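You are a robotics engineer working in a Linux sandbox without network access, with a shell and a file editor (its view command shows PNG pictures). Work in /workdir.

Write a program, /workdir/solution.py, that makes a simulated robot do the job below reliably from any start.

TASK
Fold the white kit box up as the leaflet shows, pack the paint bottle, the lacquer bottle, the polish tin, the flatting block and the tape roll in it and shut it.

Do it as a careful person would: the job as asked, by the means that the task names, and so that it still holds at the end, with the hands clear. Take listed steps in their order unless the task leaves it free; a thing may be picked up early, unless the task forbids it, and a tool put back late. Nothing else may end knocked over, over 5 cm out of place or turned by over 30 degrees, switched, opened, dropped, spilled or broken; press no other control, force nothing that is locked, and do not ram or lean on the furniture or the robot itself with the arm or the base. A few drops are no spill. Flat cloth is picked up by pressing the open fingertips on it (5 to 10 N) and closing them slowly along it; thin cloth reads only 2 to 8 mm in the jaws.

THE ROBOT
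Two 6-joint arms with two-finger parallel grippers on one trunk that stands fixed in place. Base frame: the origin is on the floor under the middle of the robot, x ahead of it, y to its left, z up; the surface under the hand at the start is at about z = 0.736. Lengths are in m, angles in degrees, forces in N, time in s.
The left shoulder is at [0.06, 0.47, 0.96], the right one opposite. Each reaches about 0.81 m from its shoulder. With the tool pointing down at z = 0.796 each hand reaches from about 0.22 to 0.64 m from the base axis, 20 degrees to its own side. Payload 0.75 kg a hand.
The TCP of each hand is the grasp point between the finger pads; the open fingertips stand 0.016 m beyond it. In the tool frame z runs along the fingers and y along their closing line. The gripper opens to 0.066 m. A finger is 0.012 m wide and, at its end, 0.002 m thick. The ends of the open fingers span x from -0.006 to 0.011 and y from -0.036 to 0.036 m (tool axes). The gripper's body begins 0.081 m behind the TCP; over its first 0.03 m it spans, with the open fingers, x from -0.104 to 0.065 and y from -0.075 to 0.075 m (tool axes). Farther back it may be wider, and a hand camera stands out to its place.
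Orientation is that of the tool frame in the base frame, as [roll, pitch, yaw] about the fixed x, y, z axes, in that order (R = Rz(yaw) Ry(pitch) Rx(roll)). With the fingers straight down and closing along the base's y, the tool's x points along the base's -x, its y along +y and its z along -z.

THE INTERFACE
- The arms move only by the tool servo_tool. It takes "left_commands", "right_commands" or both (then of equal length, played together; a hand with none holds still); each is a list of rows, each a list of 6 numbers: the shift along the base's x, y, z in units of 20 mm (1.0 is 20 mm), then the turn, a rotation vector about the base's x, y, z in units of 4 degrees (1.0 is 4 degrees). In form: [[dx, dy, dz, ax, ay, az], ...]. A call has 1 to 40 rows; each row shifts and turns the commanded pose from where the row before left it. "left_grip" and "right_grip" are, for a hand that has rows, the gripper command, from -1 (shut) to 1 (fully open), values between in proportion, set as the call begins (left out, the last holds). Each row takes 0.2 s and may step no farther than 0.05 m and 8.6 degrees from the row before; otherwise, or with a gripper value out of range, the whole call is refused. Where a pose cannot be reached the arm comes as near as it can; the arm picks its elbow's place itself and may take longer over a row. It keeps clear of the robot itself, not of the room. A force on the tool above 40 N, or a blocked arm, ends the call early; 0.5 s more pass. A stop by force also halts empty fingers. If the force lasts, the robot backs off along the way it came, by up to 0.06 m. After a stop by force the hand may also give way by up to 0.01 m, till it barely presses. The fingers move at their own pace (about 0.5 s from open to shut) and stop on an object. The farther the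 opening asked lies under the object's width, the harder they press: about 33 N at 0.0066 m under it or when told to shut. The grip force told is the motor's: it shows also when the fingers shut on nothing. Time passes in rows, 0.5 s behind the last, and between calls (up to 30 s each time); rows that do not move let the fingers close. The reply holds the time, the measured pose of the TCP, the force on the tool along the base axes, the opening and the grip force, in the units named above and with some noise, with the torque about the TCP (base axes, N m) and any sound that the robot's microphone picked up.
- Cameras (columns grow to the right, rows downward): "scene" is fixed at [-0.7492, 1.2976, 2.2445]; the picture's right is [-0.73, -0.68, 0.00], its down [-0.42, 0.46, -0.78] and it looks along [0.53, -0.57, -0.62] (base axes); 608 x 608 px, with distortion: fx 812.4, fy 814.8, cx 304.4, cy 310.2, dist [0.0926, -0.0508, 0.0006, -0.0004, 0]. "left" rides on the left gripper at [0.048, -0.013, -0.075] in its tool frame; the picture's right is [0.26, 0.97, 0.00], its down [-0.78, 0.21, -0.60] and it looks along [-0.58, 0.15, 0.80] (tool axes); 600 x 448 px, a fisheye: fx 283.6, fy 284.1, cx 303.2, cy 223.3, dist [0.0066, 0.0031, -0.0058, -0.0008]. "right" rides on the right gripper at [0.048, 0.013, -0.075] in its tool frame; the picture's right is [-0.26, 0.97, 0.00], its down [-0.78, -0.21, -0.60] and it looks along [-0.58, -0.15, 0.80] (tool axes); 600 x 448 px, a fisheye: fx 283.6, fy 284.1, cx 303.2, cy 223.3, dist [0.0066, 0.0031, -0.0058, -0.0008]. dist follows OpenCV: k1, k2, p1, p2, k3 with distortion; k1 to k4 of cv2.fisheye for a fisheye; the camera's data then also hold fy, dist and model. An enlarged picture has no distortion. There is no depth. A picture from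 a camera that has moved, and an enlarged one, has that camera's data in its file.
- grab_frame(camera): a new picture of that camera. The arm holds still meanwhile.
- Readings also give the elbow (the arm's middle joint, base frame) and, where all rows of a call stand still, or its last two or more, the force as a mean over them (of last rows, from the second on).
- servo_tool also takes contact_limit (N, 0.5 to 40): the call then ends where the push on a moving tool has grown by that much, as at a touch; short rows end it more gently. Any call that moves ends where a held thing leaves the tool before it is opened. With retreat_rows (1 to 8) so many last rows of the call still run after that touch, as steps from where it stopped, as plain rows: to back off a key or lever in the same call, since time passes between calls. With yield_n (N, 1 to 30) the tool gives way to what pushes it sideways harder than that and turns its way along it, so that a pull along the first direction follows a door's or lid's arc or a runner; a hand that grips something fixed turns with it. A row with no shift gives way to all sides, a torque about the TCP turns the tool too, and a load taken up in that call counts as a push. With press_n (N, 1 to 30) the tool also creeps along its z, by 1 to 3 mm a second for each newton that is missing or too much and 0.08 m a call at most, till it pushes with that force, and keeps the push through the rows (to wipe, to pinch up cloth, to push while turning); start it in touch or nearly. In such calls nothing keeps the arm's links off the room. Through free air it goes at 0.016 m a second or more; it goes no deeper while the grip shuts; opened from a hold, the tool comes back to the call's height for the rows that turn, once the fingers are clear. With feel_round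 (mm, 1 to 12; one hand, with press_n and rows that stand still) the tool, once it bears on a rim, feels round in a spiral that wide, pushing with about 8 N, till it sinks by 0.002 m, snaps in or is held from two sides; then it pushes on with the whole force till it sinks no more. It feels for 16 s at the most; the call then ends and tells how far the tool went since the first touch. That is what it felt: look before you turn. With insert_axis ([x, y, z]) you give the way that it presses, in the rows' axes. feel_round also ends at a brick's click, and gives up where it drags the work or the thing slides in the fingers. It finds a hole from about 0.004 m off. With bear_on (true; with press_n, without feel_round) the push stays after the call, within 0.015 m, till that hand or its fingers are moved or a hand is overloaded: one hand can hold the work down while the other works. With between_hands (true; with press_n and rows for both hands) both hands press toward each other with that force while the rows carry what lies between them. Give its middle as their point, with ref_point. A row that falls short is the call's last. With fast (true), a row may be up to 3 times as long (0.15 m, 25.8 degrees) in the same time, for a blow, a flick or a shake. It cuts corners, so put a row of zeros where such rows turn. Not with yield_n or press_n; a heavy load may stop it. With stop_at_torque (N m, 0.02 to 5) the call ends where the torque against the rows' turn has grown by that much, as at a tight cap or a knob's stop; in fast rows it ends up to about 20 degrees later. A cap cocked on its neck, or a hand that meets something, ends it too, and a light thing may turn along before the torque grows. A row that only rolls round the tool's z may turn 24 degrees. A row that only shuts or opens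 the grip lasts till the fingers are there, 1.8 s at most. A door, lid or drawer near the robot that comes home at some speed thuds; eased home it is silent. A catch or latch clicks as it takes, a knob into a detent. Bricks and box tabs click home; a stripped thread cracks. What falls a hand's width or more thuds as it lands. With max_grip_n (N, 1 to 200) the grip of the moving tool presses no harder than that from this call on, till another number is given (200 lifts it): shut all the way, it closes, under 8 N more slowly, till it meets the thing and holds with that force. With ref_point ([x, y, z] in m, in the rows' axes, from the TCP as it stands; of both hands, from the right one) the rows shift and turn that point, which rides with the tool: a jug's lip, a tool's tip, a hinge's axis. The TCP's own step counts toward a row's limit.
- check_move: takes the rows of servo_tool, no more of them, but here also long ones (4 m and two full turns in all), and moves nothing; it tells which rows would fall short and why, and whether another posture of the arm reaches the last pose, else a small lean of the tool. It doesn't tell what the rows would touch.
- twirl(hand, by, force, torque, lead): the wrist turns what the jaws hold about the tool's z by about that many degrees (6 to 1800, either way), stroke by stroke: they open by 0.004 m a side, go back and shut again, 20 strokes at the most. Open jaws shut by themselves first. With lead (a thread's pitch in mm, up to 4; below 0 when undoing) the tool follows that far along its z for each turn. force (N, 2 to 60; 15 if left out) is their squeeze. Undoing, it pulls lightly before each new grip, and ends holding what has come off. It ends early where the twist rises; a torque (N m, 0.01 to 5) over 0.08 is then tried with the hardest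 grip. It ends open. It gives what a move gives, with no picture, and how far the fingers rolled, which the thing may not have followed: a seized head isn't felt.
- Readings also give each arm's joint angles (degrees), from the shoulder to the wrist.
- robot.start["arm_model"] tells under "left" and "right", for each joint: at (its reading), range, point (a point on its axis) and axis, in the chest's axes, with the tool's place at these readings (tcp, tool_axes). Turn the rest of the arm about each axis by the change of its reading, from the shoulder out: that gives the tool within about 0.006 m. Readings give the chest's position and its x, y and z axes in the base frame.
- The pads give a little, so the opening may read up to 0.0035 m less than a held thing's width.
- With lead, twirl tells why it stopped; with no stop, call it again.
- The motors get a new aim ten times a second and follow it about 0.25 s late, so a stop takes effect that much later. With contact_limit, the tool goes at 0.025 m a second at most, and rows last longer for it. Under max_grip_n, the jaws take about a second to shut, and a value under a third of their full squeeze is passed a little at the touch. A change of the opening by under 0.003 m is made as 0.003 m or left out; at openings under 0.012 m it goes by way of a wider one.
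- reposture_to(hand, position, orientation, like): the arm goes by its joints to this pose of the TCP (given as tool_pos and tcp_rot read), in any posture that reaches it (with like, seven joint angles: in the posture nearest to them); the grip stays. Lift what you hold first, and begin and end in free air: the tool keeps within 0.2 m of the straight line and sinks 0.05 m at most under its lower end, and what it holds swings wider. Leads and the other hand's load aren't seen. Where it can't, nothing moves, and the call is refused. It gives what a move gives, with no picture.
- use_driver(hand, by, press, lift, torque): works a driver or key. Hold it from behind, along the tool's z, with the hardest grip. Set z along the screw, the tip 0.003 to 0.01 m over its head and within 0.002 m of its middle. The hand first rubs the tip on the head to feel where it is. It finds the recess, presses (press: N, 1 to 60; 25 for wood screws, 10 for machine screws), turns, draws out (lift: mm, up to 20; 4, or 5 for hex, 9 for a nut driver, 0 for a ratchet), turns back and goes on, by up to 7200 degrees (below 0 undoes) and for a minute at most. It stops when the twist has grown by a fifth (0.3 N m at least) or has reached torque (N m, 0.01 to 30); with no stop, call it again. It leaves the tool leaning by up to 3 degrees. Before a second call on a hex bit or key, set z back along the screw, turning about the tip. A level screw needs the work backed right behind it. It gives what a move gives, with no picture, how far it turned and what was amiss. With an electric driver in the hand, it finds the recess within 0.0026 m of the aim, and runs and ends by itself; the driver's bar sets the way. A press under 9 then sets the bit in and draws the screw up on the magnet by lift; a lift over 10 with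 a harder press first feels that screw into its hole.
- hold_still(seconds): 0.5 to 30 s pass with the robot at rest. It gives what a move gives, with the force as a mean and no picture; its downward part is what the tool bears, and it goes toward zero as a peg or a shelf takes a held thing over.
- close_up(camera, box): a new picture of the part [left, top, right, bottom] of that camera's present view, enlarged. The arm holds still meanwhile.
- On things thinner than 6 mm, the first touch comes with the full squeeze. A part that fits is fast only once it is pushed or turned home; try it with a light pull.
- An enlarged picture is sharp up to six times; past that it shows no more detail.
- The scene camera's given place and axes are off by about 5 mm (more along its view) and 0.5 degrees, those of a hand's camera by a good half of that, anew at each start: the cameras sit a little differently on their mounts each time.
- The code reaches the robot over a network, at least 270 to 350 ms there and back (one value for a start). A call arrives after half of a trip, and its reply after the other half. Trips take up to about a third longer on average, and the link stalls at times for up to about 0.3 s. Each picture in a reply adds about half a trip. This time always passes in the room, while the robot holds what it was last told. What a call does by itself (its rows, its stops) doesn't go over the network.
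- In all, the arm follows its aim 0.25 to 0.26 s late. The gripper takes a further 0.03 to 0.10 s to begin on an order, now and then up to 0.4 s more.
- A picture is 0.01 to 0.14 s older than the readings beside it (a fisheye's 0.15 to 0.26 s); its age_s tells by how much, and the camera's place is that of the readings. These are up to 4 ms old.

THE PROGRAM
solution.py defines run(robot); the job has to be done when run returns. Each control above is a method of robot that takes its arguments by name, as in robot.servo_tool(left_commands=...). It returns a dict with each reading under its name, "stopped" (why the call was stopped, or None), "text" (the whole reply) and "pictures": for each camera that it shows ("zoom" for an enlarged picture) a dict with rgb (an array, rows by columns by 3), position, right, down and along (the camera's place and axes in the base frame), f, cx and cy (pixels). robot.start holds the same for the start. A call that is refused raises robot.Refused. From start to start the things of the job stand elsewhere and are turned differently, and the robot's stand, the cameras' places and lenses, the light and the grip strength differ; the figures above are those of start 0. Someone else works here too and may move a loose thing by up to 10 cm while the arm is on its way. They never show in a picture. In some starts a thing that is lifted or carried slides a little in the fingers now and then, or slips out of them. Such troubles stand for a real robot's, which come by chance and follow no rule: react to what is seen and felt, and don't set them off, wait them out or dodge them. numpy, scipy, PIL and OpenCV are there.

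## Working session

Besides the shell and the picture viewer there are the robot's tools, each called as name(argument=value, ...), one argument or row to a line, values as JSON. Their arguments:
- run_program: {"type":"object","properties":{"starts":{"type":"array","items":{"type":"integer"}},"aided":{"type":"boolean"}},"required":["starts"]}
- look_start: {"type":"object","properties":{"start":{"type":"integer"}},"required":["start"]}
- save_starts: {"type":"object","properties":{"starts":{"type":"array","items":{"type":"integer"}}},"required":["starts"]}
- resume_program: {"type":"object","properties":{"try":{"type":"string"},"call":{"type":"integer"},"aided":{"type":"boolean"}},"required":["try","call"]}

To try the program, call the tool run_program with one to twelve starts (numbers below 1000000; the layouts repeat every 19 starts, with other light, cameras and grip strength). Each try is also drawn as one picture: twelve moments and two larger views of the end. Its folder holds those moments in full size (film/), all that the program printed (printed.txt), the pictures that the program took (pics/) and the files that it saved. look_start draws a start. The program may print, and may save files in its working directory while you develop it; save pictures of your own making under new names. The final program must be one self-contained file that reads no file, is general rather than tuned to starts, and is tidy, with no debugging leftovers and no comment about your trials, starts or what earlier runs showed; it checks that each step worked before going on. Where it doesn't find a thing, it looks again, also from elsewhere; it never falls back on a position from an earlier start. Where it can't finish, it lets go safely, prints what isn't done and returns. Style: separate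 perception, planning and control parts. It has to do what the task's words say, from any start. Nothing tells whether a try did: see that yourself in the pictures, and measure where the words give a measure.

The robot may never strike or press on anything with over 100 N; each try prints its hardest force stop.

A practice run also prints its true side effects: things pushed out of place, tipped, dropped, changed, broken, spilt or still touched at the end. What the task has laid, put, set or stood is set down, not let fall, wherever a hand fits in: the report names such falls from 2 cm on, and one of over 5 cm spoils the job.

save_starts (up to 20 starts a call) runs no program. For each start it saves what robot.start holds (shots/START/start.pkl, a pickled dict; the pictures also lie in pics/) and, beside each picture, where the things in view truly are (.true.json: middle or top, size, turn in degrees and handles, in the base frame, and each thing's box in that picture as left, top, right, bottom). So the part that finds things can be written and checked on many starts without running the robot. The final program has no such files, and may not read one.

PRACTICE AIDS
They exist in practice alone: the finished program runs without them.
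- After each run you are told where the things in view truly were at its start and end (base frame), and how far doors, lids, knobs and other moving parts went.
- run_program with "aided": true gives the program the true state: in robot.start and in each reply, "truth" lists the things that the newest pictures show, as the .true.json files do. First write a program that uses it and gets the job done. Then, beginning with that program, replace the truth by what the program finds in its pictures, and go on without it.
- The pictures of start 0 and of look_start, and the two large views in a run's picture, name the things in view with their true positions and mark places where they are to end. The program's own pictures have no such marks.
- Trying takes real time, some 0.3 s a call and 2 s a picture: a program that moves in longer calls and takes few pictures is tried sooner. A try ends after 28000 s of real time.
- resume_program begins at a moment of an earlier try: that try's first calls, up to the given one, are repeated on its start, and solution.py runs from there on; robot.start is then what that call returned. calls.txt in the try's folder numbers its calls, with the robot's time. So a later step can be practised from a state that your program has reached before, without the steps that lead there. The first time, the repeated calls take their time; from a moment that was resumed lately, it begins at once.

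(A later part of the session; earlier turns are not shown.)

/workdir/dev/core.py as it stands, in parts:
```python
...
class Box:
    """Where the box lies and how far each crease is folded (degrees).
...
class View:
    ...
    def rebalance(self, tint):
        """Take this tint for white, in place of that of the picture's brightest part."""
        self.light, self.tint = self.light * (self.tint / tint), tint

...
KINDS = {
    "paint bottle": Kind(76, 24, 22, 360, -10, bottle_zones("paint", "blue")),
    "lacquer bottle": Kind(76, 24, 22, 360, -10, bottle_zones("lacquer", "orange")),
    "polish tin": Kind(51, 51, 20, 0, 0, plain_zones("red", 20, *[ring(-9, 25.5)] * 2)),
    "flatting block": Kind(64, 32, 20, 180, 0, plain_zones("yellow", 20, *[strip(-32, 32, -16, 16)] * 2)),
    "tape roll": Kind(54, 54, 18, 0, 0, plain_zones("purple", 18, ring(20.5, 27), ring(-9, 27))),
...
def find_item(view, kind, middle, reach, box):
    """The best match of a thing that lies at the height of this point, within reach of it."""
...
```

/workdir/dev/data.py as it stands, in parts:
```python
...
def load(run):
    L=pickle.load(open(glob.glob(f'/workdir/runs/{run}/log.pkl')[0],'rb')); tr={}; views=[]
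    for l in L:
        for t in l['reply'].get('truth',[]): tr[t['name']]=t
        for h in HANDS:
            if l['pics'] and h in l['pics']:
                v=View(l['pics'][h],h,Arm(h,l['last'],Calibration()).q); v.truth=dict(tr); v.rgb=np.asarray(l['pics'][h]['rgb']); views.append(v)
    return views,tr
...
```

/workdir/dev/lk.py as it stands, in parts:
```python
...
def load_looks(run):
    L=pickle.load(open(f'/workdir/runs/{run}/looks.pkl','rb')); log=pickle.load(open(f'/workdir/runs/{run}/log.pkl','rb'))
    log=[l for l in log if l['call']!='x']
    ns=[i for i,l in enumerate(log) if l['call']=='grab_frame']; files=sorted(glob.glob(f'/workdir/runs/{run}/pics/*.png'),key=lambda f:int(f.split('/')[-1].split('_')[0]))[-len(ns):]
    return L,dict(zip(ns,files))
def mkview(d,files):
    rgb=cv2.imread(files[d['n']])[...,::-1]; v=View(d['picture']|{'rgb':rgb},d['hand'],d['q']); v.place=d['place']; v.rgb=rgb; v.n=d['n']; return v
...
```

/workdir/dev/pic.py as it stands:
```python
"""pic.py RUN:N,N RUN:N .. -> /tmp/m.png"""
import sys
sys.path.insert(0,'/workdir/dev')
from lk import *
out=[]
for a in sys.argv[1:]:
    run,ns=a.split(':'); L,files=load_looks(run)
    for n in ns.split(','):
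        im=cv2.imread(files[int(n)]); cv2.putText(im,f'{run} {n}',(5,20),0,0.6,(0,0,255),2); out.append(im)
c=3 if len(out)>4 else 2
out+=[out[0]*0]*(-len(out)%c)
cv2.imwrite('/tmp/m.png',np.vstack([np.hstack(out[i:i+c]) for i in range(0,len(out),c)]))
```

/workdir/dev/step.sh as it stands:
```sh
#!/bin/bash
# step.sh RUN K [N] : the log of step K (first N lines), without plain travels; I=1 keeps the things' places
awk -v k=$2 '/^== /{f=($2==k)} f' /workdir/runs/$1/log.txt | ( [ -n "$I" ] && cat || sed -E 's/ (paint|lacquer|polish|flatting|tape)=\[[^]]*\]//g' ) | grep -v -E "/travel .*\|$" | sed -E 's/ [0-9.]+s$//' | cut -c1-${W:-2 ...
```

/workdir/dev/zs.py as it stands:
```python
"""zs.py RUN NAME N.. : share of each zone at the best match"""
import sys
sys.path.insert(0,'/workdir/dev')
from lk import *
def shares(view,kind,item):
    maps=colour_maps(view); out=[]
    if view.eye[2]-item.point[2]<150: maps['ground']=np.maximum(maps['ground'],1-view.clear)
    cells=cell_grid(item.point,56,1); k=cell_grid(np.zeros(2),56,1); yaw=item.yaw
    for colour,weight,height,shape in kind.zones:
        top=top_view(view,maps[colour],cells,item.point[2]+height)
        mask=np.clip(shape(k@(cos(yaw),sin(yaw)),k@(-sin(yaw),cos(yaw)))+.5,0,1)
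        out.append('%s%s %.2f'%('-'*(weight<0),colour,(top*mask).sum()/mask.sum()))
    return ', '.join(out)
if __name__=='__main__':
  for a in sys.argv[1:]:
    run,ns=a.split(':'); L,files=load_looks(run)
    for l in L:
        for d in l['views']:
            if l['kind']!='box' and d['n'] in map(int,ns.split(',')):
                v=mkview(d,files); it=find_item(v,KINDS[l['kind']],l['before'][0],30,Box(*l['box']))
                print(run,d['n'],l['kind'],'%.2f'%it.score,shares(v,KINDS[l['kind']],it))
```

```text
truly, at the end (base frame, m): white kit box wall top middle [0.408, -0.131, 0.79], turned to 78.6 degrees (shut 90.0, open 0.0); white kit box front wall middle [0.408, -0.134, 0.764], turned to 89.6 degrees (shut 90.0, open 0.0); white kit box inner wall middle [0.408, -0.127, 0.765], turned to 100.5 degrees (shut 90.0, open 0.0); white kit box lid middle [0.407, -0.042, 0.787], turned to 91.2 degrees (shut 90.0, open 0.0); white kit box left lid wing middle [0.317, -0.046, 0.767], turned to 95.5 degrees (shut 90.0, open 0.0); white kit box left side middle [0.31, -0.048, 0.764], turned to 89.3 degrees (shut 90.0, open 0.0); white kit box back wall middle [0.407, 0.039, 0.764], turned to 90.1 degrees (shut 90.0, open 0.0); white kit box right side middle [0.504, -0.047, 0.764], turned to 89.3 degrees (shut 90.0, open 0.0)
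truly, parts that move: white kit box left back ear turns from 90 (shut) to 0 (open) degrees: 0 at the start, -8 to 149.3 on the way, 89.6 at the end; white kit box back wall turns from 90 (shut) to 0 (open) degrees: -0 at the start, -0.1 to 90.6 on the way, 90.1 at the end; white kit box left lid wing turns from 90 (shut) to 0 (open) degrees: 0 at the start, 0 to 160.5 on the way, 95.5 at the end; white kit box lid turns from 90 (shut) to 0 (open) degrees: 0 at the start, -2.4 to 91.2 on the way, 91.2 at the end; white kit box inner wall turns from 90 (shut) to 0 (open) degrees: -0 at the start, -0 to 121.4 on the way, 100.5 at the end; white kit box wall top turns from 90 (shut) to 0 (open) degrees: -0 at the start, -0 to 82.1 on the way, 78.6 at the end; white kit box left side turns from 90 (shut) to 0 (open) degrees: 0 at the start, 0 to 143.4 on the way, 89.3 at the end; white kit box front wall turns from 90 (shut) to 0 (open) degrees: -0 at the start, -0 to 91.8 on the way, 89.6 at the end

start 72: the program ran to its end; ended at 1186 s after 523 calls; force stops 0; side effects: none; picture: runs/097_start72/film.png
truly, at the start (base frame, m): white kit box middle [0.523, -0.022, 0.744], turned 9.0 degrees; paint bottle middle [0.422, -0.35, 0.753], turned -122.0 degrees; white kit box inside top [0.522, -0.021, 0.745], turned 9.0 degrees; lacquer bottle middle [0.568, -0.415, 0.753], turned 169.0 degrees; polish tin middle [0.625, -0.28, 0.752], turned -45.0 degrees; flatting block middle [0.531, 0.389, 0.752], turned 123.0 degrees; tape roll middle [0.643, 0.414, 0.751], turned 48.0 degrees; white kit box left front ear middle [0.419, -0.152, 0.744], turned to -0.0 degrees (shut 90.0, open 0.0); white kit box left back ear middle [0.385, 0.07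, 0.744], turned to 0.0 degrees (shut 90.0, open 0.0); white kit box inner wall middle [0.548, -0.19, 0.744], turned to -0.0 degrees (shut 90.0, open 0.0); white kit box left lid wing middle [0.378, 0.181, 0.744], turned to 0.0 degrees (shut 90.0, open 0.0); white kit box wall top middle [0.544, -0.162, 0.744], turned to -0.0 degrees (shut 90.0, open 0.0); white kit box front wall middle [0.54, -0.133, 0.744], turned to -0.0 degrees (shut 90.0, open 0.0); white kit box left side middle [0.402, -0.041, 0.744], turned to 0.0 degrees (shut 90.0, open 0.0); white kit box back wall middle [0.506, 0.089, 0.744], turned to -0.0 degrees (shut 90.0, open 0.0); white kit box lid middle [0.489, 0.195, 0.744], turned to -0.0 degrees (shut 90.0, open 0.0)
truly, at the end (base frame, m): white kit box middle [0.432, -0.045, 0.744], turned 1.0 degrees; white kit box wall top middle [0.433, -0.128, 0.795], turned to 88.7 degrees (shut 90.0, open 0.0); white kit box front wall middle [0.433, -0.131, 0.77], turned to 89.4 degrees (shut 90.0, open 0.0); white kit box inner wall middle [0.433, -0.124, 0.77], turned to 90.5 degrees (shut 90.0, open 0.0); white kit box lid flap middle [0.433, -0.12, 0.775], turned to 87.6 degrees (shut 90.0, open 0.0); white kit box left side middle [0.335, -0.046, 0.77], turned to 89.2 degrees (shut 90.0, open 0.0); white kit box lid middle [0.432, -0.037, 0.796], turned to 92.0 degrees (shut 90.0, open 0.0); white kit box back wall middle [0.43, 0.043, 0.77], turned to 87.5 degrees (shut 90.0, open 0.0); white kit box right side middle [0.529, -0.043, 0.77], turned to 89.3 degrees (shut 90.0, open 0.0)
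truly, parts that move: white kit box left front ear turns from 90 (shut) to 0 (open) degrees: -0 at the start, -20.5 to 151.5 on the way, 89.6 at the end; white kit box left back ear turns from 90 (shut) to 0 (open) degrees: 0 at the start, -8.3 to 146.8 on the way, 89.4 at the end; white kit box inner wall turns from 90 (shut) to 0 (open) degrees: -0 at the start, -0 to 109.3 on the way, 90.5 at the end; white kit box left lid wing turns from 90 (shut) to 0 (open) degrees: 0 at the start, -0.6 to 160.5 on the way, 95.2 at the end; white kit box wall top turns from 90 (shut) to 0 (open) degrees: -0 at the start, -0 to 97.2 on the way, 88.7 at the end; white kit box front wall turns from 90 (shut) to 0 (open) degrees: -0 at the start, -0 to 93.5 on the way, 89.4 at the end; white kit box left side turns from 90 (shut) to 0 (open) degrees: 0 at the start, -0.2 to 143.4 on the way, 89.2 at the end; white kit box back wall turns from 90 (shut) to 0 (open) degrees: -0 at the start, -0.1 to 90.5 on the way, 87.5 at the end
lock the front wall: the inner wall isn't in the fingers

start 78: the program ran to its end; ended at 1170 s after 514 calls; force stops 0; side effects: none; picture: runs/097_start78/film.png
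truly, at the start (base frame, m): white kit box middle [0.386, -0.033, 0.733], turned -21.0 degrees; paint bottle middle [0.328, -0.468, 0.742], turned 158.0 degrees; white kit box inside top [0.387, -0.032, 0.734], turned -21.0 degrees; lacquer bottle middle [0.255, -0.353, 0.742], turned 73.0 degrees; polish tin middle [0.405, -0.339, 0.741], turned -3.0 degrees; flatting block middle [0.379, 0.376, 0.741], turned -61.0 degrees; tape roll middle [0.379, 0.499, 0.74], turned -119.0 degrees; white kit box left back ear middle [0.311, 0.114, 0.733], turned to 0.0 degrees (shut 90.0, open 0.0); white kit box back wall middle [0.426, 0.072, 0.733], turned to -0.0 degrees (shut 90.0, open 0.0); white kit box left side middle [0.272, 0.009, 0.733], turned to 0.0 degrees (shut 90.0, open 0.0); white kit box inner wall middle [0.327, -0.192, 0.733], turned to -0.0 degrees (shut 90.0, open 0.0); white kit box left lid wing middle [0.36, 0.214, 0.733], turned to 0.0 degrees (shut 90.0, open 0.0); white kit box wall top middle [0.337, -0.166, 0.733], turned to -0.0 degrees (shut 90.0, open 0.0); white kit box lid middle [0.463, 0.172, 0.733], turned to 0.0 degrees (shut 90.0, open 0.0); white kit box front wall middle [0.347, -0.139, 0.733], turned to -0.0 degrees (shut 90.0, open 0.0); white kit box right front ear middle [0.461, -0.182, 0.733], turned to -0.0 degrees (shut 90.0, open 0.0)
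truly, at the end (base frame, m): white kit box wall top middle [0.398, -0.14, 0.784], turned to 79.4 degrees (shut 90.0, open 0.0); white kit box front wall middle [0.398, -0.143, 0.758], turned to 89.5 degrees (shut 90.0, open 0.0); white kit box inner wall middle [0.398, -0.136, 0.76], turned to 99.6 degrees (shut 90.0, open 0.0); white kit box lid flap middle [0.398, -0.133, 0.764], turned to 90.4 degrees (shut 90.0, open 0.0); white kit box lid middle [0.398, -0.051, 0.784], turned to 89.7 degrees (shut 90.0, open 0.0); white kit box left lid wing middle [0.309, -0.054, 0.765], turned to 96.6 degrees (shut 90.0, open 0.0); white kit box left side middle [0.301, -0.056, 0.758], turned to 89.2 degrees (shut 90.0, open 0.0); white kit box back wall middle [0.399, 0.03, 0.758], turned to 89.9 degrees (shut 90.0, open 0.0); white kit box right side middle [0.495, -0.057, 0.758], turned to 89.2 degrees (shut 90.0, open 0.0); parts box middle [0.677, -0.554, 0.791], turned -104.0 degrees
truly, parts that move: white kit box left back ear turns from 90 (shut) to 0 (open) degrees: 0 at the start, -5.7 to 146.9 on the way, 89.6 at the end; white kit box back wall turns from 90 (shut) to 0 (open) degrees: -0 at the start, -0.1 to 90.5 on the way, 89.9 at the end; white kit box left side turns from 90 (shut) to 0 (open) degrees: 0 at the start, 0 to 142.2 on the way, 89.2 at the end; white kit box inner wall turns from 90 (shut) to 0 (open) degrees: -0 at the start, -0 to 118 on the way, 99.6 at the end; white kit box left lid wing turns from 90 (shut) to 0 (open) degrees: 0 at the start, 0 to 162.1 on the way, 96.6 at the end; white kit box wall top turns from 90 (shut) to 0 (open) degrees: -0 at the start, -0 to 82.7 on the way, 79.4 at the end; white kit box lid turns from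 90 (shut) to 0 (open) degrees: 0 at the start, -2.1 to 89.7 on the way, 89.7 at the end; white kit box front wall turns from 90 (shut) to 0 (open) degrees: -0 at the start, -0 to 92.3 on the way, 89.5 at the end
pack the lacquer bottle: the lacquer bottle lies askew
```

```bash
cd /workdir && python3 dev/sum.py 097 | cut -c1-330
```

```text
097_start62 t= 1150 pries {'11': 2, '12': 2, '13': 2, '3': 2, '4': 2, '9': 2} | s+=83 s-=84 fe+=88 fe-=91 be+=89 be-=88 | w+=98 w-=95 flap=53 back=21 | back=89 lid=92 flap=89 | pinch 1 press 4
097_start63 t= 1131 pries {'11': 2, '12': 2, '13': 2, '3': 2, '4': 2, '9': 2} | s+=82 s-=83 fe+=90 fe-=90 be+=90 be-=88 | w+=96 w-=96 flap=53 back=21 | back=87 lid=92 flap=88 | pinch 1 press 4
097_start64 t= 1199 pries {'11': 4, '12': 2, '13': 2, '3': 2, '4': 2, '9': 2} | s+=81 s-=81 fe+=90 fe-=90 be+=89 be-=88 | w+=96 w-=96 flap=53 back=21 | back=89 lid=91 flap=89 | pinch 1 press 4
  [20] ITEM paint bottle 481 BAD
097_start65 t= 1194 pries {'11': 2, '12': 2, '13': 2, '3': 2, '4': 2, '9': 2} | s+=81 s-=83 fe+=90 fe-=90 be+=88 be-=89 | w+=97 w-=97 flap=51 back=20 | back=20 lid=-2 flap=51 | pinch 1 press 4
  [17] ITEM paint bottle 415 BAD
  [17] ITEM paint bottle 418 BAD
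  [17] ITEM paint bottle 427 BAD
  [17] ITEM paint bottle 436 BAD
  [17] pack the paint bottle: the paint bottle isn't found
  [17] ITEM paint bottle 449 BAD
  [17] ITEM paint bottle 452 BAD
  [17] ITEM paint bottle 461 BAD
  [17] ITEM paint bottle 470 BAD
  [17] pack the paint bottle: the paint bottle isn't found
  [17] ITEM paint bottle 483 BAD
  [17] ITEM paint bottle 486 BAD
  [17] ITEM paint bottle 495 BAD
  [17] ITEM paint bottle 504 BAD
097_start66 t= 1153 pries {'11': 4, '12': 2, '13': 2, '3': 2, '4': 2, '9': 2} | s+=81 s-=83 fe+=89 fe-=90 be+=90 be-=89 | w+=96 w-=94 flap=52 back=20 | back=90 lid=90 flap=90 | pinch 1 press 4
  [2] lay the blank out: stopped in row 3 (right hand): the force on the tool passed its limit at 47 N (the readings are from afte
097_start67 t= 1154 pries {'11': 2, '12': 2, '13': 2, '3': 2, '4': 2, '9': 2} | s+=81 s-=83 fe+=90 fe-=90 be+=89 be-=89 | w+=95 w-=95 flap=52 back=21 | back=87 lid=93 flap=87 | pinch 11 press 2
097_start68 t= 1136 pries {'11': 2, '12': 2, '13': 2, '3': 2, '4': 2, '9': 2} | s+=81 s-=82 fe+=89 fe-=90 be+=90 be-=88 | w+=95 w-=95 flap=52 back=20 | back=88 lid=92 flap=87 | pinch 1 press 6
097_start69 t= 1120 pries {'11': 2, '12': 2, '13': 2, '3': 2, '4': 2, '9': 2} | s+=82 s-=83 fe+=90 fe-=91 be+=88 be-=88 | w+=98 w-=97 flap=52 back=21 | back=88 lid=93 flap=87 | pinch 9 press 2
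097_start70 t= 1172 pries {'11': 2, '12': 2, '13': 2, '3': 2, '4': 2, '9': 2} | s+=82 s-=83 fe+=91 fe-=89 be+=91 be-=89 | w+=98 w-=95 flap=52 back=21 | back=87 lid=92 flap=87 | pinch 1 press 4
097_start71 t= 1114 pries {'11': 2, '12': 2, '13': 2, '3': 2, '4': 2, '9': 2} | s+=82 s-=83 fe+=89 fe-=90 be+=90 be-=89 | w+=96 w-=96 flap=52 back=20 | back=91 lid=91 flap=89 | pinch 1 press 4
097_start72 t= 1186 pries {'11': 2, '12': 2, '13': 2, '3': 2, '4': 2, '9': 2} | s+=80 s-=76 fe+=89 fe-=91 be+=90 be-=88 | w+=95 w-=96 flap=52 back=21 | back=87 lid=92 flap=88 | pinch 14 press 2
  [9] lock the front wall: the inner wall isn't in the fingers
097_start78 t= 1170 pries {'11': 4, '12': 2, '13': 2, '3': 2, '4': 2, '9': 2} | s+=82 s-=81 fe+=88 fe-=91 be+=88 be-=88 | w+=95 w-=97 flap=52 back=21 | back=90 lid=90 flap=90 | pinch 1 press 4
  [16] pack the lacquer bottle: the lacquer bottle lies askew
```

```bash
cd /workdir; dev/step.sh 097_start65 17 | head -14 | cut -c1-170; echo; I=1 dev/step.sh 097_start78 16 | cut -c1-170 | grep -v "inspect/travel" | head -36; echo; dev/step.sh 097_start66 2 | cut -c1-150 | head -12; python3 dev/pic.py 097_start65:413,415
```

```text
== 17 pack the paint bottle call 400 t=887
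LOOK [404] ok fit [93] [407.7 38.8 -0.1] d[1.7 -0.2 -0.1]
ITEM paint bottle 407 ok [252.9 -272.3 747.7] 12 0.83 d [0.9 -0.3] -1
408 transfer/settle r[-163 312 94] e[0 -1 1] F[-1 -2 -8] w66 |
409 drag/grip r[-163 312 94] e[0 -1 2] F[-1 0 -8] w0 |
410 transfer/drag r[-164 414 18] e[-1 0 1] F[8 6 -7] w0 |
411 pack/transfer r[-162 414 95] e[1 0 2] F[0 2 -8] w0 |
412 transfer/grip r[-162 414 95] e[1 0 3] F[0 0 1] w66 |
ITEM paint bottle 415 BAD
ITEM paint bottle 418 BAD
ITEM paint bottle 427 BAD
ITEM paint bottle 436 BAD
PRINT pack the paint bottle: the paint bottle isn't found
LOOK [446] ok fit [92] [407.5 38.8 -0.1] d[1.5 -0.2 -0.1]

== 16 pack the lacquer bottle call 387 t=849
LOOK [390] ok fit [87] [404.1 -39.5 0.2] d[2.1 3.5 0.2]
ITEM lacquer bottle 392 ok [260.4 -350.5 732.3] 75 0.74 d [5.4 2.5] 2
ITEM lacquer bottle 394 ok [260.4 -350.5 732.3] 75 0.56 d [5.4 2.5] 2
395 transfer/settle r[-145 -318 38] e[2 0 1] F[0 -1 -8] w48 |
396 transfer/settle r[-147 -318 36] e[0 -1 -1] F[-5 -5 3] w48 |
397 transfer/carry r[-151 -321 3] e[-3 -1 -2] F[2 3 6] w48 |
398 carry/grip r[-151 -321 3] e[-3 -1 -2] F[2 2 4] w23 | lacquer=[252 -352 742 75 0]
399 transfer/carry r[-12 -37 70] e[0 0 -3] F[-10 -13 1] w23 | lacquer=[389 -68 809 90 1]
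400 transfer/carry r[-14 -38 7] e[-2 -1 -1] F[2 3 5] w23 | lacquer=[387 -70 745 90 0]
401 carry/grip r[-14 -38 7] e[-2 -1 -1] F[1 2 0] w32 |
402 pack/transfer r[-12 -30 82] e[0 1 -1] F[-1 0 -6] w32 |
403 transfer/grip r[-13 -29 83] e[-1 1 0] F[3 4 1] w66 |
ITEM lacquer bottle 404 ok [450.2 -85.5 735.3] 279 0.45 d [63.2 -15.5] -171
PRINT pack the lacquer bottle: the lacquer bottle lies askew
405 withdraw r[-13 -26 142] e[0 -1 0] F[-1 -2 -6] w66 |
LOOK [408] ok fit [87] [404.1 -39.4 0.2] d[2.1 3.6 0.2]
ITEM lacquer bottle 410 ok [391.2 -66.5 735.3] 88 0.42 d [4.2 3.5] -2
ITEM lacquer bottle 414 ok [391.2 -66.5 735.3] 90 0.68 d [4.2 3.5] 0
415 transfer/settle r[-13 -37 37] e[0 0 -2] F[1 0 -3] w40 |
416 transfer/settle r[-12 -36 41] e[2 1 2] F[11 12 -4] w40 |
417 transfer/carry r[-16 -40 6] e[-3 -3 -2] F[-4 -5 4] w40 |
418 carry/grip r[-16 -39 5] e[-3 -2 -2] F[-5 -6 5] w23 | lacquer=[386 -69 745 88 0]
419 transfer/carry r[-13 -38 68] e[-1 -1 -4] F[-7 -8 0] w23 | lacquer=[388 -68 808 90 0]
420 transfer/carry r[-12 -37 8] e[0 0 1] F[2 3 5] w23 | lacquer=[389 -67 748 90 1]
421 carry/grip r[-13 -37 8] e[-1 0 0] F[1 1 0] w32 | lacquer=[389 -67 745 90 0]
422 pack/transfer r[-11 -34 84] e[1 3 1] F[0 0 -6] w32 |
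423 transfer/grip r[-11 -34 84] e[1 3 1] F[3 3 1] w66 |
ITEM lacquer bottle 424 ok [392.2 -64.5 735.3] 90 0.94 d [3.2 2.5] 0

== 2 lay the blank out call 62 t=135
LOOK [64, 65] ok fit [96] [466. -103.6 -6.1] d[-5. -2.6 -0.1]
67 lay_out r[-2 -112 2] e[-2 -2 -1] F[10 4 25] w0 |
68 lay_out l[-2 170 2] e[-2 0 -1] F[1 -2 24] w0 |
69 lay_out/slide l[-85 216 2] e[-1 5 -1] F[13 -9 7] w0 r[-52 -78 3] e[2 -11 0] F[12 0 9] w0 | box=[422 -62 -2 0]
# 70 ['stopped in row 3 (right hand): the force on the tool passed its limit at 47 N (the readings are from after the stop); the comman
70 lay_out/slide l[-84 215 2] e[0 0 0] F[4 -3 2] w0 r[-51 -76 3] e[0 0 0] F[5 4 0] w0 |
PRINT lay the blank out: stopped in row 3 (right hand): the force on the tool passed its limit at 47 N (the readings are from after the stop); the com
71 withdraw l[-84 227 70] e[6 -2 10] F[10 -8 -6] w0 |
72 withdraw r[-49 -87 70] e[6 3 9] F[9 8 -7] w0 |
LOOK [75, 76] ok fit [11 97] [417.5 -65.2 -2.7] d[-4.5 -2.2 -0.7]
78 lay_out r[-2 -111 2] e[-2 -1 -1] F[1 -1 17] w0 |Traceback (most recent call last):
  File "/workdir/dev/pic.py", line 9, in <module>
    im=cv2.imread(files[int(n)]); cv2.putText(im,f'{run} {n}',(5,20),0,0.6,(0,0,255),2); out.append(im)
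                  ~~~~~^^^^^^^^
KeyError: 413
```

View /tmp/m.png

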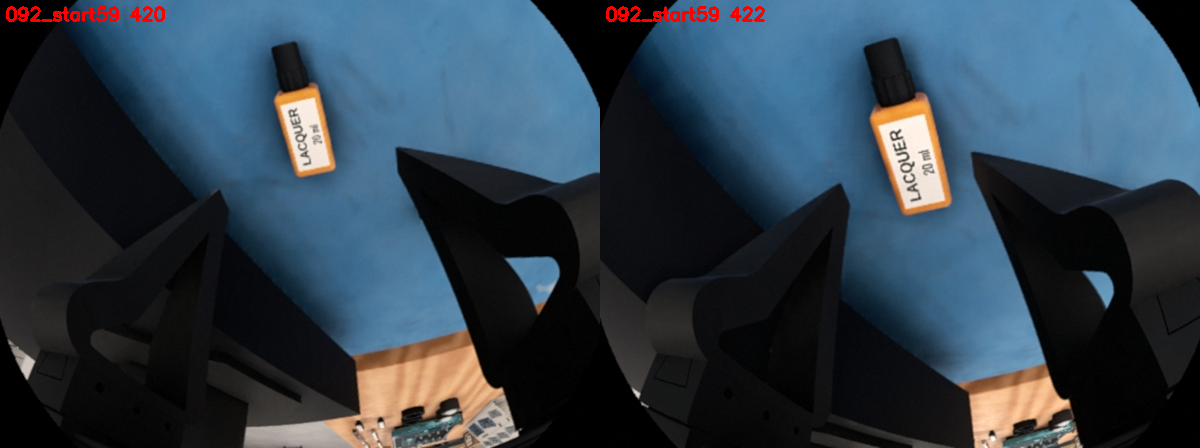

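```bash
cd /workdir && cat src/c2_pack.py; sed -n 1,87p src/c1_fold.py
```

```text
# ============================================================== planning: room on the table, and packing

# Where each thing goes: across the tray, and from its middle toward the robot's left.
BERTHS = {"polish tin": (45, -33), "lacquer bottle": (-12, -30), "paint bottle": (-58, -30),
          "flatting block": (42, 30), "tape roll": (-35, 39)}
GRIP_HEIGHT = 6.0
ITEM_GRIP = 15.0  # N
AWKWARD, HOPELESS = 100, 1200  # costs of a plan; a millimetre or degree of lacking room costs 20
HOVER, CLOSE = pose(-75 * Z), pose(-32 * Z)  # from a grip to where the hand looks at the thing
TRAY_LOOKOUT = at((0, -105, 170), aim((0.1, 0.3, -1), -Y))
STEEP_LOOKOUT = at((0, -45, 150), aim((0.1, 0, -1), -Y))


def work_spot(table, box, x, y, near_leaf):
    """A spot for the box near this one: well on the table, with room for a finger beyond its far edge, and
    such that the finger which pries the near leaf doesn't catch on the table's edge instead."""
    def cost(spot):
        place = box.changed(spot - box.spot).place
        middles = apply(place, [-110 * Y, 0 * Y, 200 * Y])
        ledge = table.beyond_edge(apply(place, LEAVES[near_leaf].hinge + LEAVES[near_leaf].out))
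        return (max(70 - table.room_at(middles).min(), 35 - table.room_at(middles + 147 * X).min(), 0)
                + max(17 - abs(ledge - 5), 0) + 0.1 * abs(spot[0] - x))
    return min(grid(np.arange(x - 4, 444, 2), [box.side * y], [0]), key=cost)


def swept_ground(blank, spot):
    """Points that the blank passes on its way to the spot, and that the fingers need around it there."""
    area = grid(np.arange(-180, 181, 12), np.arange(-240, 361, 12), [0])
    card = np.vstack([area[panel_at(area) >= 0], EDGE_POINT[::4]])
    fingers = area[(np.abs(area[:, 1]) < 150) | (np.abs(area[:, 0] - 20) < 50)]
    boxes = [blank.changed((spot - blank.spot) * share) for share in np.linspace(0, 1, 12)]
    return KDTree(np.vstack([apply(b.place, card) for b in boxes] + [apply(boxes[-1].place, fingers)])[:, :2])


def frame_of(item):
    return pose(item.point, turn(Z, item.yaw))


def outline(name, item):
    """Points around a thing's top."""
    kind, around_it = KINDS[name], np.arange(0, 360, 10)
    points = np.c_[cos(around_it), sin(around_it)]
    if kind.period:
        points /= np.abs(points).max(axis=1, keepdims=True)
    points = np.c_[points * (kind.length / 2, kind.width / 2), np.full(len(points), kind.height)]
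    return apply(frame_of(item), points)


def is_packed(name, item, box):
    """Whether it lies in the tray, clear of where the wings and the flap go."""
    x, y, _ = apply(inverse(box.place), outline(name, item)).T
    return np.abs(x).max() < 81 and y.min() > -71 and y.max() < 82


def nearer_hand(point):
    return HANDS[int(point[1] < 0)]


def spare_places(name, scene, needed):
    """Free places near a thing, in easy reach and off the ground that is needed."""
    item = scene.items[name]
    cells = scene.table.cells[::2, ::2].reshape(-1, 2)
    reach = np.linalg.norm(cells - SHOULDER[nearer_hand(item.point)][:2], axis=1)
    cells = cells[(reach < 540) & (cells[:, 0] > 300) & (scene.table.room_at(cells) > 45)]
    lack = np.maximum(70 - needed.query(cells)[0], 0) + np.maximum(75 - scene.table.room_at(cells), 0) / 2
    for other in scene.items.keys() - {name}:
        lack += np.maximum(95 - np.linalg.norm(cells - scene.items[other].point[:2], axis=1), 0)
    best = cells[np.argmin(lack * 30 + np.linalg.norm(cells - item.point[:2], axis=1))]
    return [Item(scene.ground_under(best), item.yaw + by, 0) for by in range(-180, 180, 45)]


def berth(name, box):
    x, y = BERTHS[name]
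    return [Item(apply(box.place, (x, 3 + y * box.side, CARD / 2)), box.spot[2] + yaw, 0) for yaw in (90, -90)]


def hand_room(tip, width, points):
    """The least distance from the points to the wedge that the fingers fill, to their rail and to the bracket."""
    x, y, z = apply(inverse(tip), points).T
    parts = ((np.abs(x) - 6 + 0.3 * z, np.abs(y) - width / 2 - 2.3 + 0.37 * z, z),
             (np.abs(x) - 35, np.abs(y) - 85, z + 82), (np.abs(x + 28) - 100, np.abs(y) - 35, z + 82))
    return np.max(parts, axis=1).min()


class Transfer(NamedTuple):
    cost: float
    hand: str
    width: float  # the opening with which the hand comes down
    way: list  # tip poses from the grip to the release
    place: Item
    dragged: bool = False


def cost_of(option):
    return option[0]


def carry_points(start, end, box, obstacles, detour, height):
    """A way for a thing's underside, just over all else; the detour keeps it low by going round a raised lid."""
    x, y, _ = apply(inverse(box.place), start)
    corners = [start, end]
    if detour and box.folds["back"] > 8 and y > 150:
        corners[1:1] = apply(box.place, [(165, 360, 0), (165, 140, 0)] if x < 150 and y > 300 else [(165, 140, 0)])
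    points = np.vstack([np.linspace(a, b, int(np.linalg.norm(b - a) / 25) + 2)[:-1] for a, b in zip(corners, corners[1:])] + [end])
    near = np.linalg.norm(points[:, None, :2] - obstacles[:, :2], axis=-1) < 66
    points[:, 2] = np.maximum(np.where(near, obstacles[:, 2], 0).max(axis=1) + 14, box.height + height)
    return points


class Handling:
    """Plans how one thing is moved among the box and the other things."""

    def __init__(self, name, scene):
        self.name, self.kind, self.item = name, KINDS[name], scene.items[name]
        self.box, self.table, self.hand = scene.box, scene.table, nearer_hand(self.item.point)
        self.obstacles = np.vstack([self.box.carry(EDGE_PANEL, EDGE_POINT)]
                                   + [outline(other, item) for other, item in scene.items.items() if other != name])

    def plan(self, places):
        """Carry it to one of the places, or, if it lies awkwardly, first drag it to where that is easier."""
        plans = [self.carry(self.item, places)]
        for place in self.free_neighbours() if plans[0].cost > AWKWARD else []:
            drag = self.drag(place)
            plans.append(drag._replace(cost=drag.cost + self.carry(place, places).cost + 80))
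        return min(plans, key=cost_of)

    def hardship(self, tip, width):
        corners = apply(tip, HAND_CORNERS)
        over_clutter = (self.table.room_at(corners[corners[:, 0] > 560]) == 0).any()
        return (strain(self.hand, tip) + strain(self.hand, tip @ HOVER) + 8 * over_clutter
                + 2 * max(2 - hand_room(tip, width, self.obstacles), 0))

    def free_neighbours(self):
        """Places to which it slides without meeting anything."""
        low = KDTree(self.obstacles[self.obstacles[:, 2] < self.box.height + 28, :2])
        for heading, length in grid(range(0, 360, 30), (50, 100)):
            shift = turn(Z, heading) @ X * length
            swept = np.vstack([outline(self.name, self.item) + shift * share for share in (0.4, 0.7, 1)])
            if self.table.room_at(swept).min() > 10 and low.query(swept[:, :2])[0].min() > 8:
                yield self.item._replace(point=self.item.point + shift)

    def drag(self, place):
        """The easiest way to slide it there under the shut fingertips."""
        plans = []
        for heading, lean in grid(range(0, 360, 30), around(45, 15)):
            touch = pose((self.kind.hold, 0, self.kind.height - 3), turn(Z, heading) @ turn(Y, lean) @ aim(-Z, X))
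            way = [frame_of(item) @ pose(Z * 5 * abs(sin(lean))) @ touch for item in (self.item, place)]
            hard = sum(self.hardship(tip, 0) for tip in way)
            plans.append(Transfer(hard * 20 + abs(lean), self.hand, 0, way, place, dragged=True))
        return min(plans, key=cost_of)

    def grips(self, item, places):
        """All ways to hold it that serve here and at one of the places: cost, turn, opening, grip and place."""
        kind = self.kind
        widths = [min(kind.width + spare, FULL_OPEN) for spare in (24, 16, 10)]
        for heading, lean in grid(np.arange(0, 360, 180 if kind.period else 20), around(45, 5 if kind.period else 7.5)):
            grip = pose((kind.hold, 0, GRIP_HEIGHT + 5 * abs(sin(lean))), turn(Z, heading) @ turn(Y, lean) @ aim(-Z, X))
            pick = frame_of(item) @ grip
            width = next((w for w in widths if hand_room(pick, w, self.obstacles) > 2), widths[-1])
            at_pick = self.hardship(pick, width)
            for place in places if at_pick < 40 else []:
                hard = at_pick + self.hardship(frame_of(place) @ grip, kind.width + 8)
                short = wrap(place.yaw - item.yaw)
                for by in (short, short - np.copysign(360, short)):
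                    yield hard * 20 + abs(lean) + abs(by) / 12 - width, by, width, grip, place

    def carry(self, item, places):
        """The best plan to carry it, by the lowest way that leaves the hand room and doesn't strain the arm."""
        best, grips = Transfer(np.inf, self.hand, 0, [], item), sorted(self.grips(item, places), key=cost_of)
        for detour, height, penalty in ((True, 22, 0), (True, 44, 25), (True, 66, 50), (False, 22, 60)):
            if grips and best.cost > penalty:
                points = carry_points(item.point, places[0].point, self.box, self.obstacles, detour, height)
                plan = self.carry_along(points, item, grips)
                best = min(best, plan._replace(cost=plan.cost + penalty), key=cost_of)
        return best

    def carry_along(self, points, item, grips):
        """The most upright grip with which it can be picked up, carried through the points and set down."""
        best = Transfer(np.inf, self.hand, 0, [], item)
        for cost, by, width, grip, place in grips:
            if cost > best.cost:
                break
            shares = np.linspace(0, 1, (len(points) - 1) * (int(abs(by) / 25 / (len(points) - 1)) + 1) + 1)
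            track = np.stack([np.interp(shares, np.linspace(0, 1, len(points)), column) for column in points.T], axis=1)
            way = [pose(point, turn(Z, item.yaw + by * share)) @ grip
                   for point, share in zip([item.point, *track, place.point], [0, *shares, 1])]
            room = min(hand_room(tip, self.kind.width, self.obstacles) for tip in way[1:-1:2])
            cost += 20 * (way_strain(self.hand, way) + max(-room, 0))
            best = min(best, Transfer(cost, self.hand, width, way, place), key=cost_of)
        return best
# ============================================================== planning: what the arms can do

HAND_CORNERS = np.array([(0, 75, -100), (0, -75, -100), (-115, 24, -115), (-115, -24, -115), (62, 0, -100)])


def strain(hand, tip):
    """0 for a tip pose that the arm takes with ease, well clear of the trunk; more, the farther it is from that."""
    q = np.degrees(joints_for(hand, tip))
    beyond = (q[1] - 66, 18 - q[2], 20 - q[4], q[4] - 118, abs(q[5]) - 163, 180 - apply(tip, HAND_CORNERS)[:, 0].min())
    return sum(max(b, 0) for b in beyond)


def way_strain(hand, tips):
    rolls = [joints_for(hand, tip)[5] for tip in tips]
    return max(strain(hand, tip) for tip in tips) + 100 * (np.abs(np.diff(rolls)) > np.pi).any()


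class Stop(NamedTuple):
    """A pose for the tip, and the force (N) that it is to push with there."""
    tip: np.ndarray
    push: np.ndarray = np.zeros(3)

    def placed(self, frame):
        """This stop of a frame that may be mirrored, in the base frame."""
        return Stop(frame @ self.tip * (1, np.sign(np.linalg.det(frame)), 1, 1), frame[:3, :3] @ self.push)


def at(point, axes, contact=(0, 0, 0), push=(0, 0, 0)):
    """The stop that puts a point of the hand (contact, in tool axes from the tip) here."""
    return Stop(pose(point, axes) @ pose(-np.array(contact)), np.array(push, float))


def own_side(hand, origin):
    """A frame in which stops laid out for the right hand serve this hand."""
    return pose(origin, np.diag([1, -np.sign(SHOULDER[hand][1]), 1]))


def survey_stops(hand, shift):
    """Stops from which a hand's camera sees its half of the table."""
    stops = [at((x, -380 + shift, 290), aim((lean, 0, -1), -X)) for x, lean in ((330, -0.2), (430, 0), (510, 0.2))]
    return [stop.placed(own_side(hand, Z * ROUGH_TABLE_HEIGHT)) for stop in stops]


def rest_stop(hand):
    return at((350, -330, 170), aim((0.1, 0.15, -1), -X - Y)).placed(own_side(hand, Z * ROUGH_TABLE_HEIGHT))


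def clear_height(box):
    """The height at which the fingertips pass over the box and the things."""
    return max(box.carry(EDGE_PANEL, EDGE_POINT)[:, 2].max(), box.height + 25) + 22


def calibration_stops(hand, blank):
    """Stops from which a hand's camera sees the blank, in postures like those of the work."""
    x, y, z = apply(blank.place, Y * 70)
    frame = own_side(hand, (np.clip(x, 350, 430), np.clip(y, -60, 60) if y * SHOULDER[hand][1] > 0 else 0, z))
    return [at(point, aim((*lean, -1), under)).placed(frame) for point, lean, under in (
        ((0, -150, 150), (0.1, 0.1), -Y), ((-80, -90, 70), (0, 0.2), -Y), ((70, -110, 70), (0.1, 0.5), -Y),
        ((40, -120, 120), (-0.2, 0.3), X - Y), ((0, -20, 90), (0.15, 0.7), -Y), ((0, -150, 70), (0.1, 1.1), -Y),
        ((20, -60, 110), (0.5, 0.4), -X - Y), ((-90, -80, 90), (0.05, 0.9), -X), ((-100, -130, 110), (0, 0.1), -X))]


# ============================================================== planning: folding
# All in the box frame. The front hand works from the front wall's side, the back hand from the lid's.

FRONT, BACK = 0, 1
WALL_HEIGHT = 53.0
PRIED, RAISED = 10.0, 11.0  # the folds from which a finger gets under a panel, and under the lid
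BLANK_SPOT, LID_SPOT = (409, -55, "side-"), (403, -120, "wing-")  # for folding the walls, and the lid
SPOT_SLACK = np.array([6, 12, 3])
TRAY_Y = -40  # for packing


def hand_for(role, box):
    return "right" if (role == FRONT) == (box.side > 0) else "left"


def lookout(role, x=0.0):
    """Where a hand waits over its end of the tray and looks at it."""
    toward = 1 if role == FRONT else -1
    return at((x, -150 * toward, 130), aim((0.1, 0.28 * toward, -1), -toward * Y))


def lid_lookout(x=0.0):
    return at((x, 345, 150), aim((0.05, -0.4, -1), -Y))
```

```bash
cd /workdir && python3 dev/pic.py 097_start65:415 097_start78:404; python3 dev/zs.py 097_start78:404,410,424
```

```text
097_start78 404 lacquer bottle 0.93 lacquer 1.00, orange 0.98, orange 0.99, orange 0.98, dark 1.00, -black 0.00, ground 0.96
097_start78 410 lacquer bottle 0.30 lacquer 0.99, orange 0.93, orange 0.93, orange 0.83, dark 0.44, -black 0.03, ground 0.56
097_start78 424 lacquer bottle 0.93 lacquer 1.00, orange 0.98, orange 0.99, orange 0.99, dark 1.00, -black 0.00, ground 0.96
```

View /tmp/m.png

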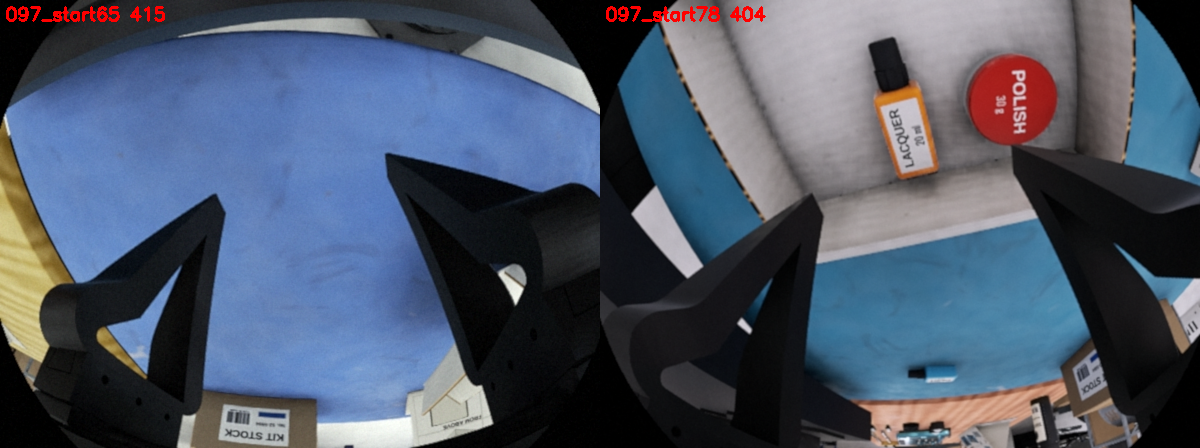

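```bash
cd /workdir && cat > /tmp/r.py <<'E'
import sys
sys.path.insert(0,'/workdir/dev')
from zs import *
run='097_start78'; L,files=load_looks(run); st=pickle.load(open(f'/workdir/runs/{run}/states.pkl','rb'))[-1]; print(st['tints'])
for l in L:
    d=l['views'][0]
    if d['n'] in (394,404,410,414,424):
      for reb in (0,1):
        v=mkview(d,files); t=v.tint
        if reb: v.rebalance(st['tints'][v.hand])
        it=find_item(v,KINDS[l['kind']],l['before'][0] if d['n']!=410 else np.array([391,-66,735.]),-30,Box(*l['box']))
        print(d['n'],reb,t.round(3),it.point.round(),'%.2f'%it.score,shares(v,KINDS[l['kind']],it))
E
python3 /tmp/r.py
```

```text
{'left': array([0.92372197, 1.0152552 , 1.0613251 ], dtype=float32), 'right': array([0.9996294, 0.9803859, 1.0188301], dtype=float32)}
394 0 [1.098 0.978 0.924] [ 260. -351.  732.] 0.50 lacquer 1.00, orange 0.71, orange 0.85, orange 0.79, dark 1.00, -black 0.00, ground 0.84
394 1 [1.098 0.978 0.924] [ 260. -351.  732.] 0.56 lacquer 0.99, orange 0.78, orange 0.90, orange 0.85, dark 1.00, -black 0.00, ground 0.84
404 0 [1.004 0.979 1.017] [391. -66. 735.] 0.93 lacquer 1.00, orange 0.98, orange 0.99, orange 0.98, dark 1.00, -black 0.00, ground 0.96
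404 1 [1.004 0.979 1.017] [391. -66. 735.] 0.93 lacquer 1.00, orange 0.98, orange 0.99, orange 0.98, dark 1.00, -black 0.00, ground 0.96
410 0 [1.005 0.978 1.017] [391. -67. 735.] 0.42 lacquer 0.96, orange 0.82, orange 0.98, orange 0.83, dark 0.98, -black 0.23, ground 0.83
410 1 [1.005 0.978 1.017] [391. -67. 735.] 0.42 lacquer 0.96, orange 0.82, orange 0.98, orange 0.83, dark 0.98, -black 0.23, ground 0.83
414 0 [1.004 0.979 1.017] [391. -67. 735.] 0.68 lacquer 0.97, orange 0.90, orange 0.97, orange 0.94, dark 1.00, -black 0.00, ground 0.81
414 1 [1.004 0.979 1.017] [391. -67. 735.] 0.68 lacquer 0.97, orange 0.91, orange 0.97, orange 0.94, dark 1.00, -black 0.00, ground 0.80
424 0 [1.004 0.98  1.017] [392. -64. 735.] 0.93 lacquer 1.00, orange 0.98, orange 0.99, orange 0.99, dark 1.00, -black 0.00, ground 0.96
424 1 [1.004 0.98  1.017] [392. -64. 735.] 0.94 lacquer 1.00, orange 0.98, orange 0.99, orange 0.99, dark 1.00, -black 0.00, ground 0.96
```

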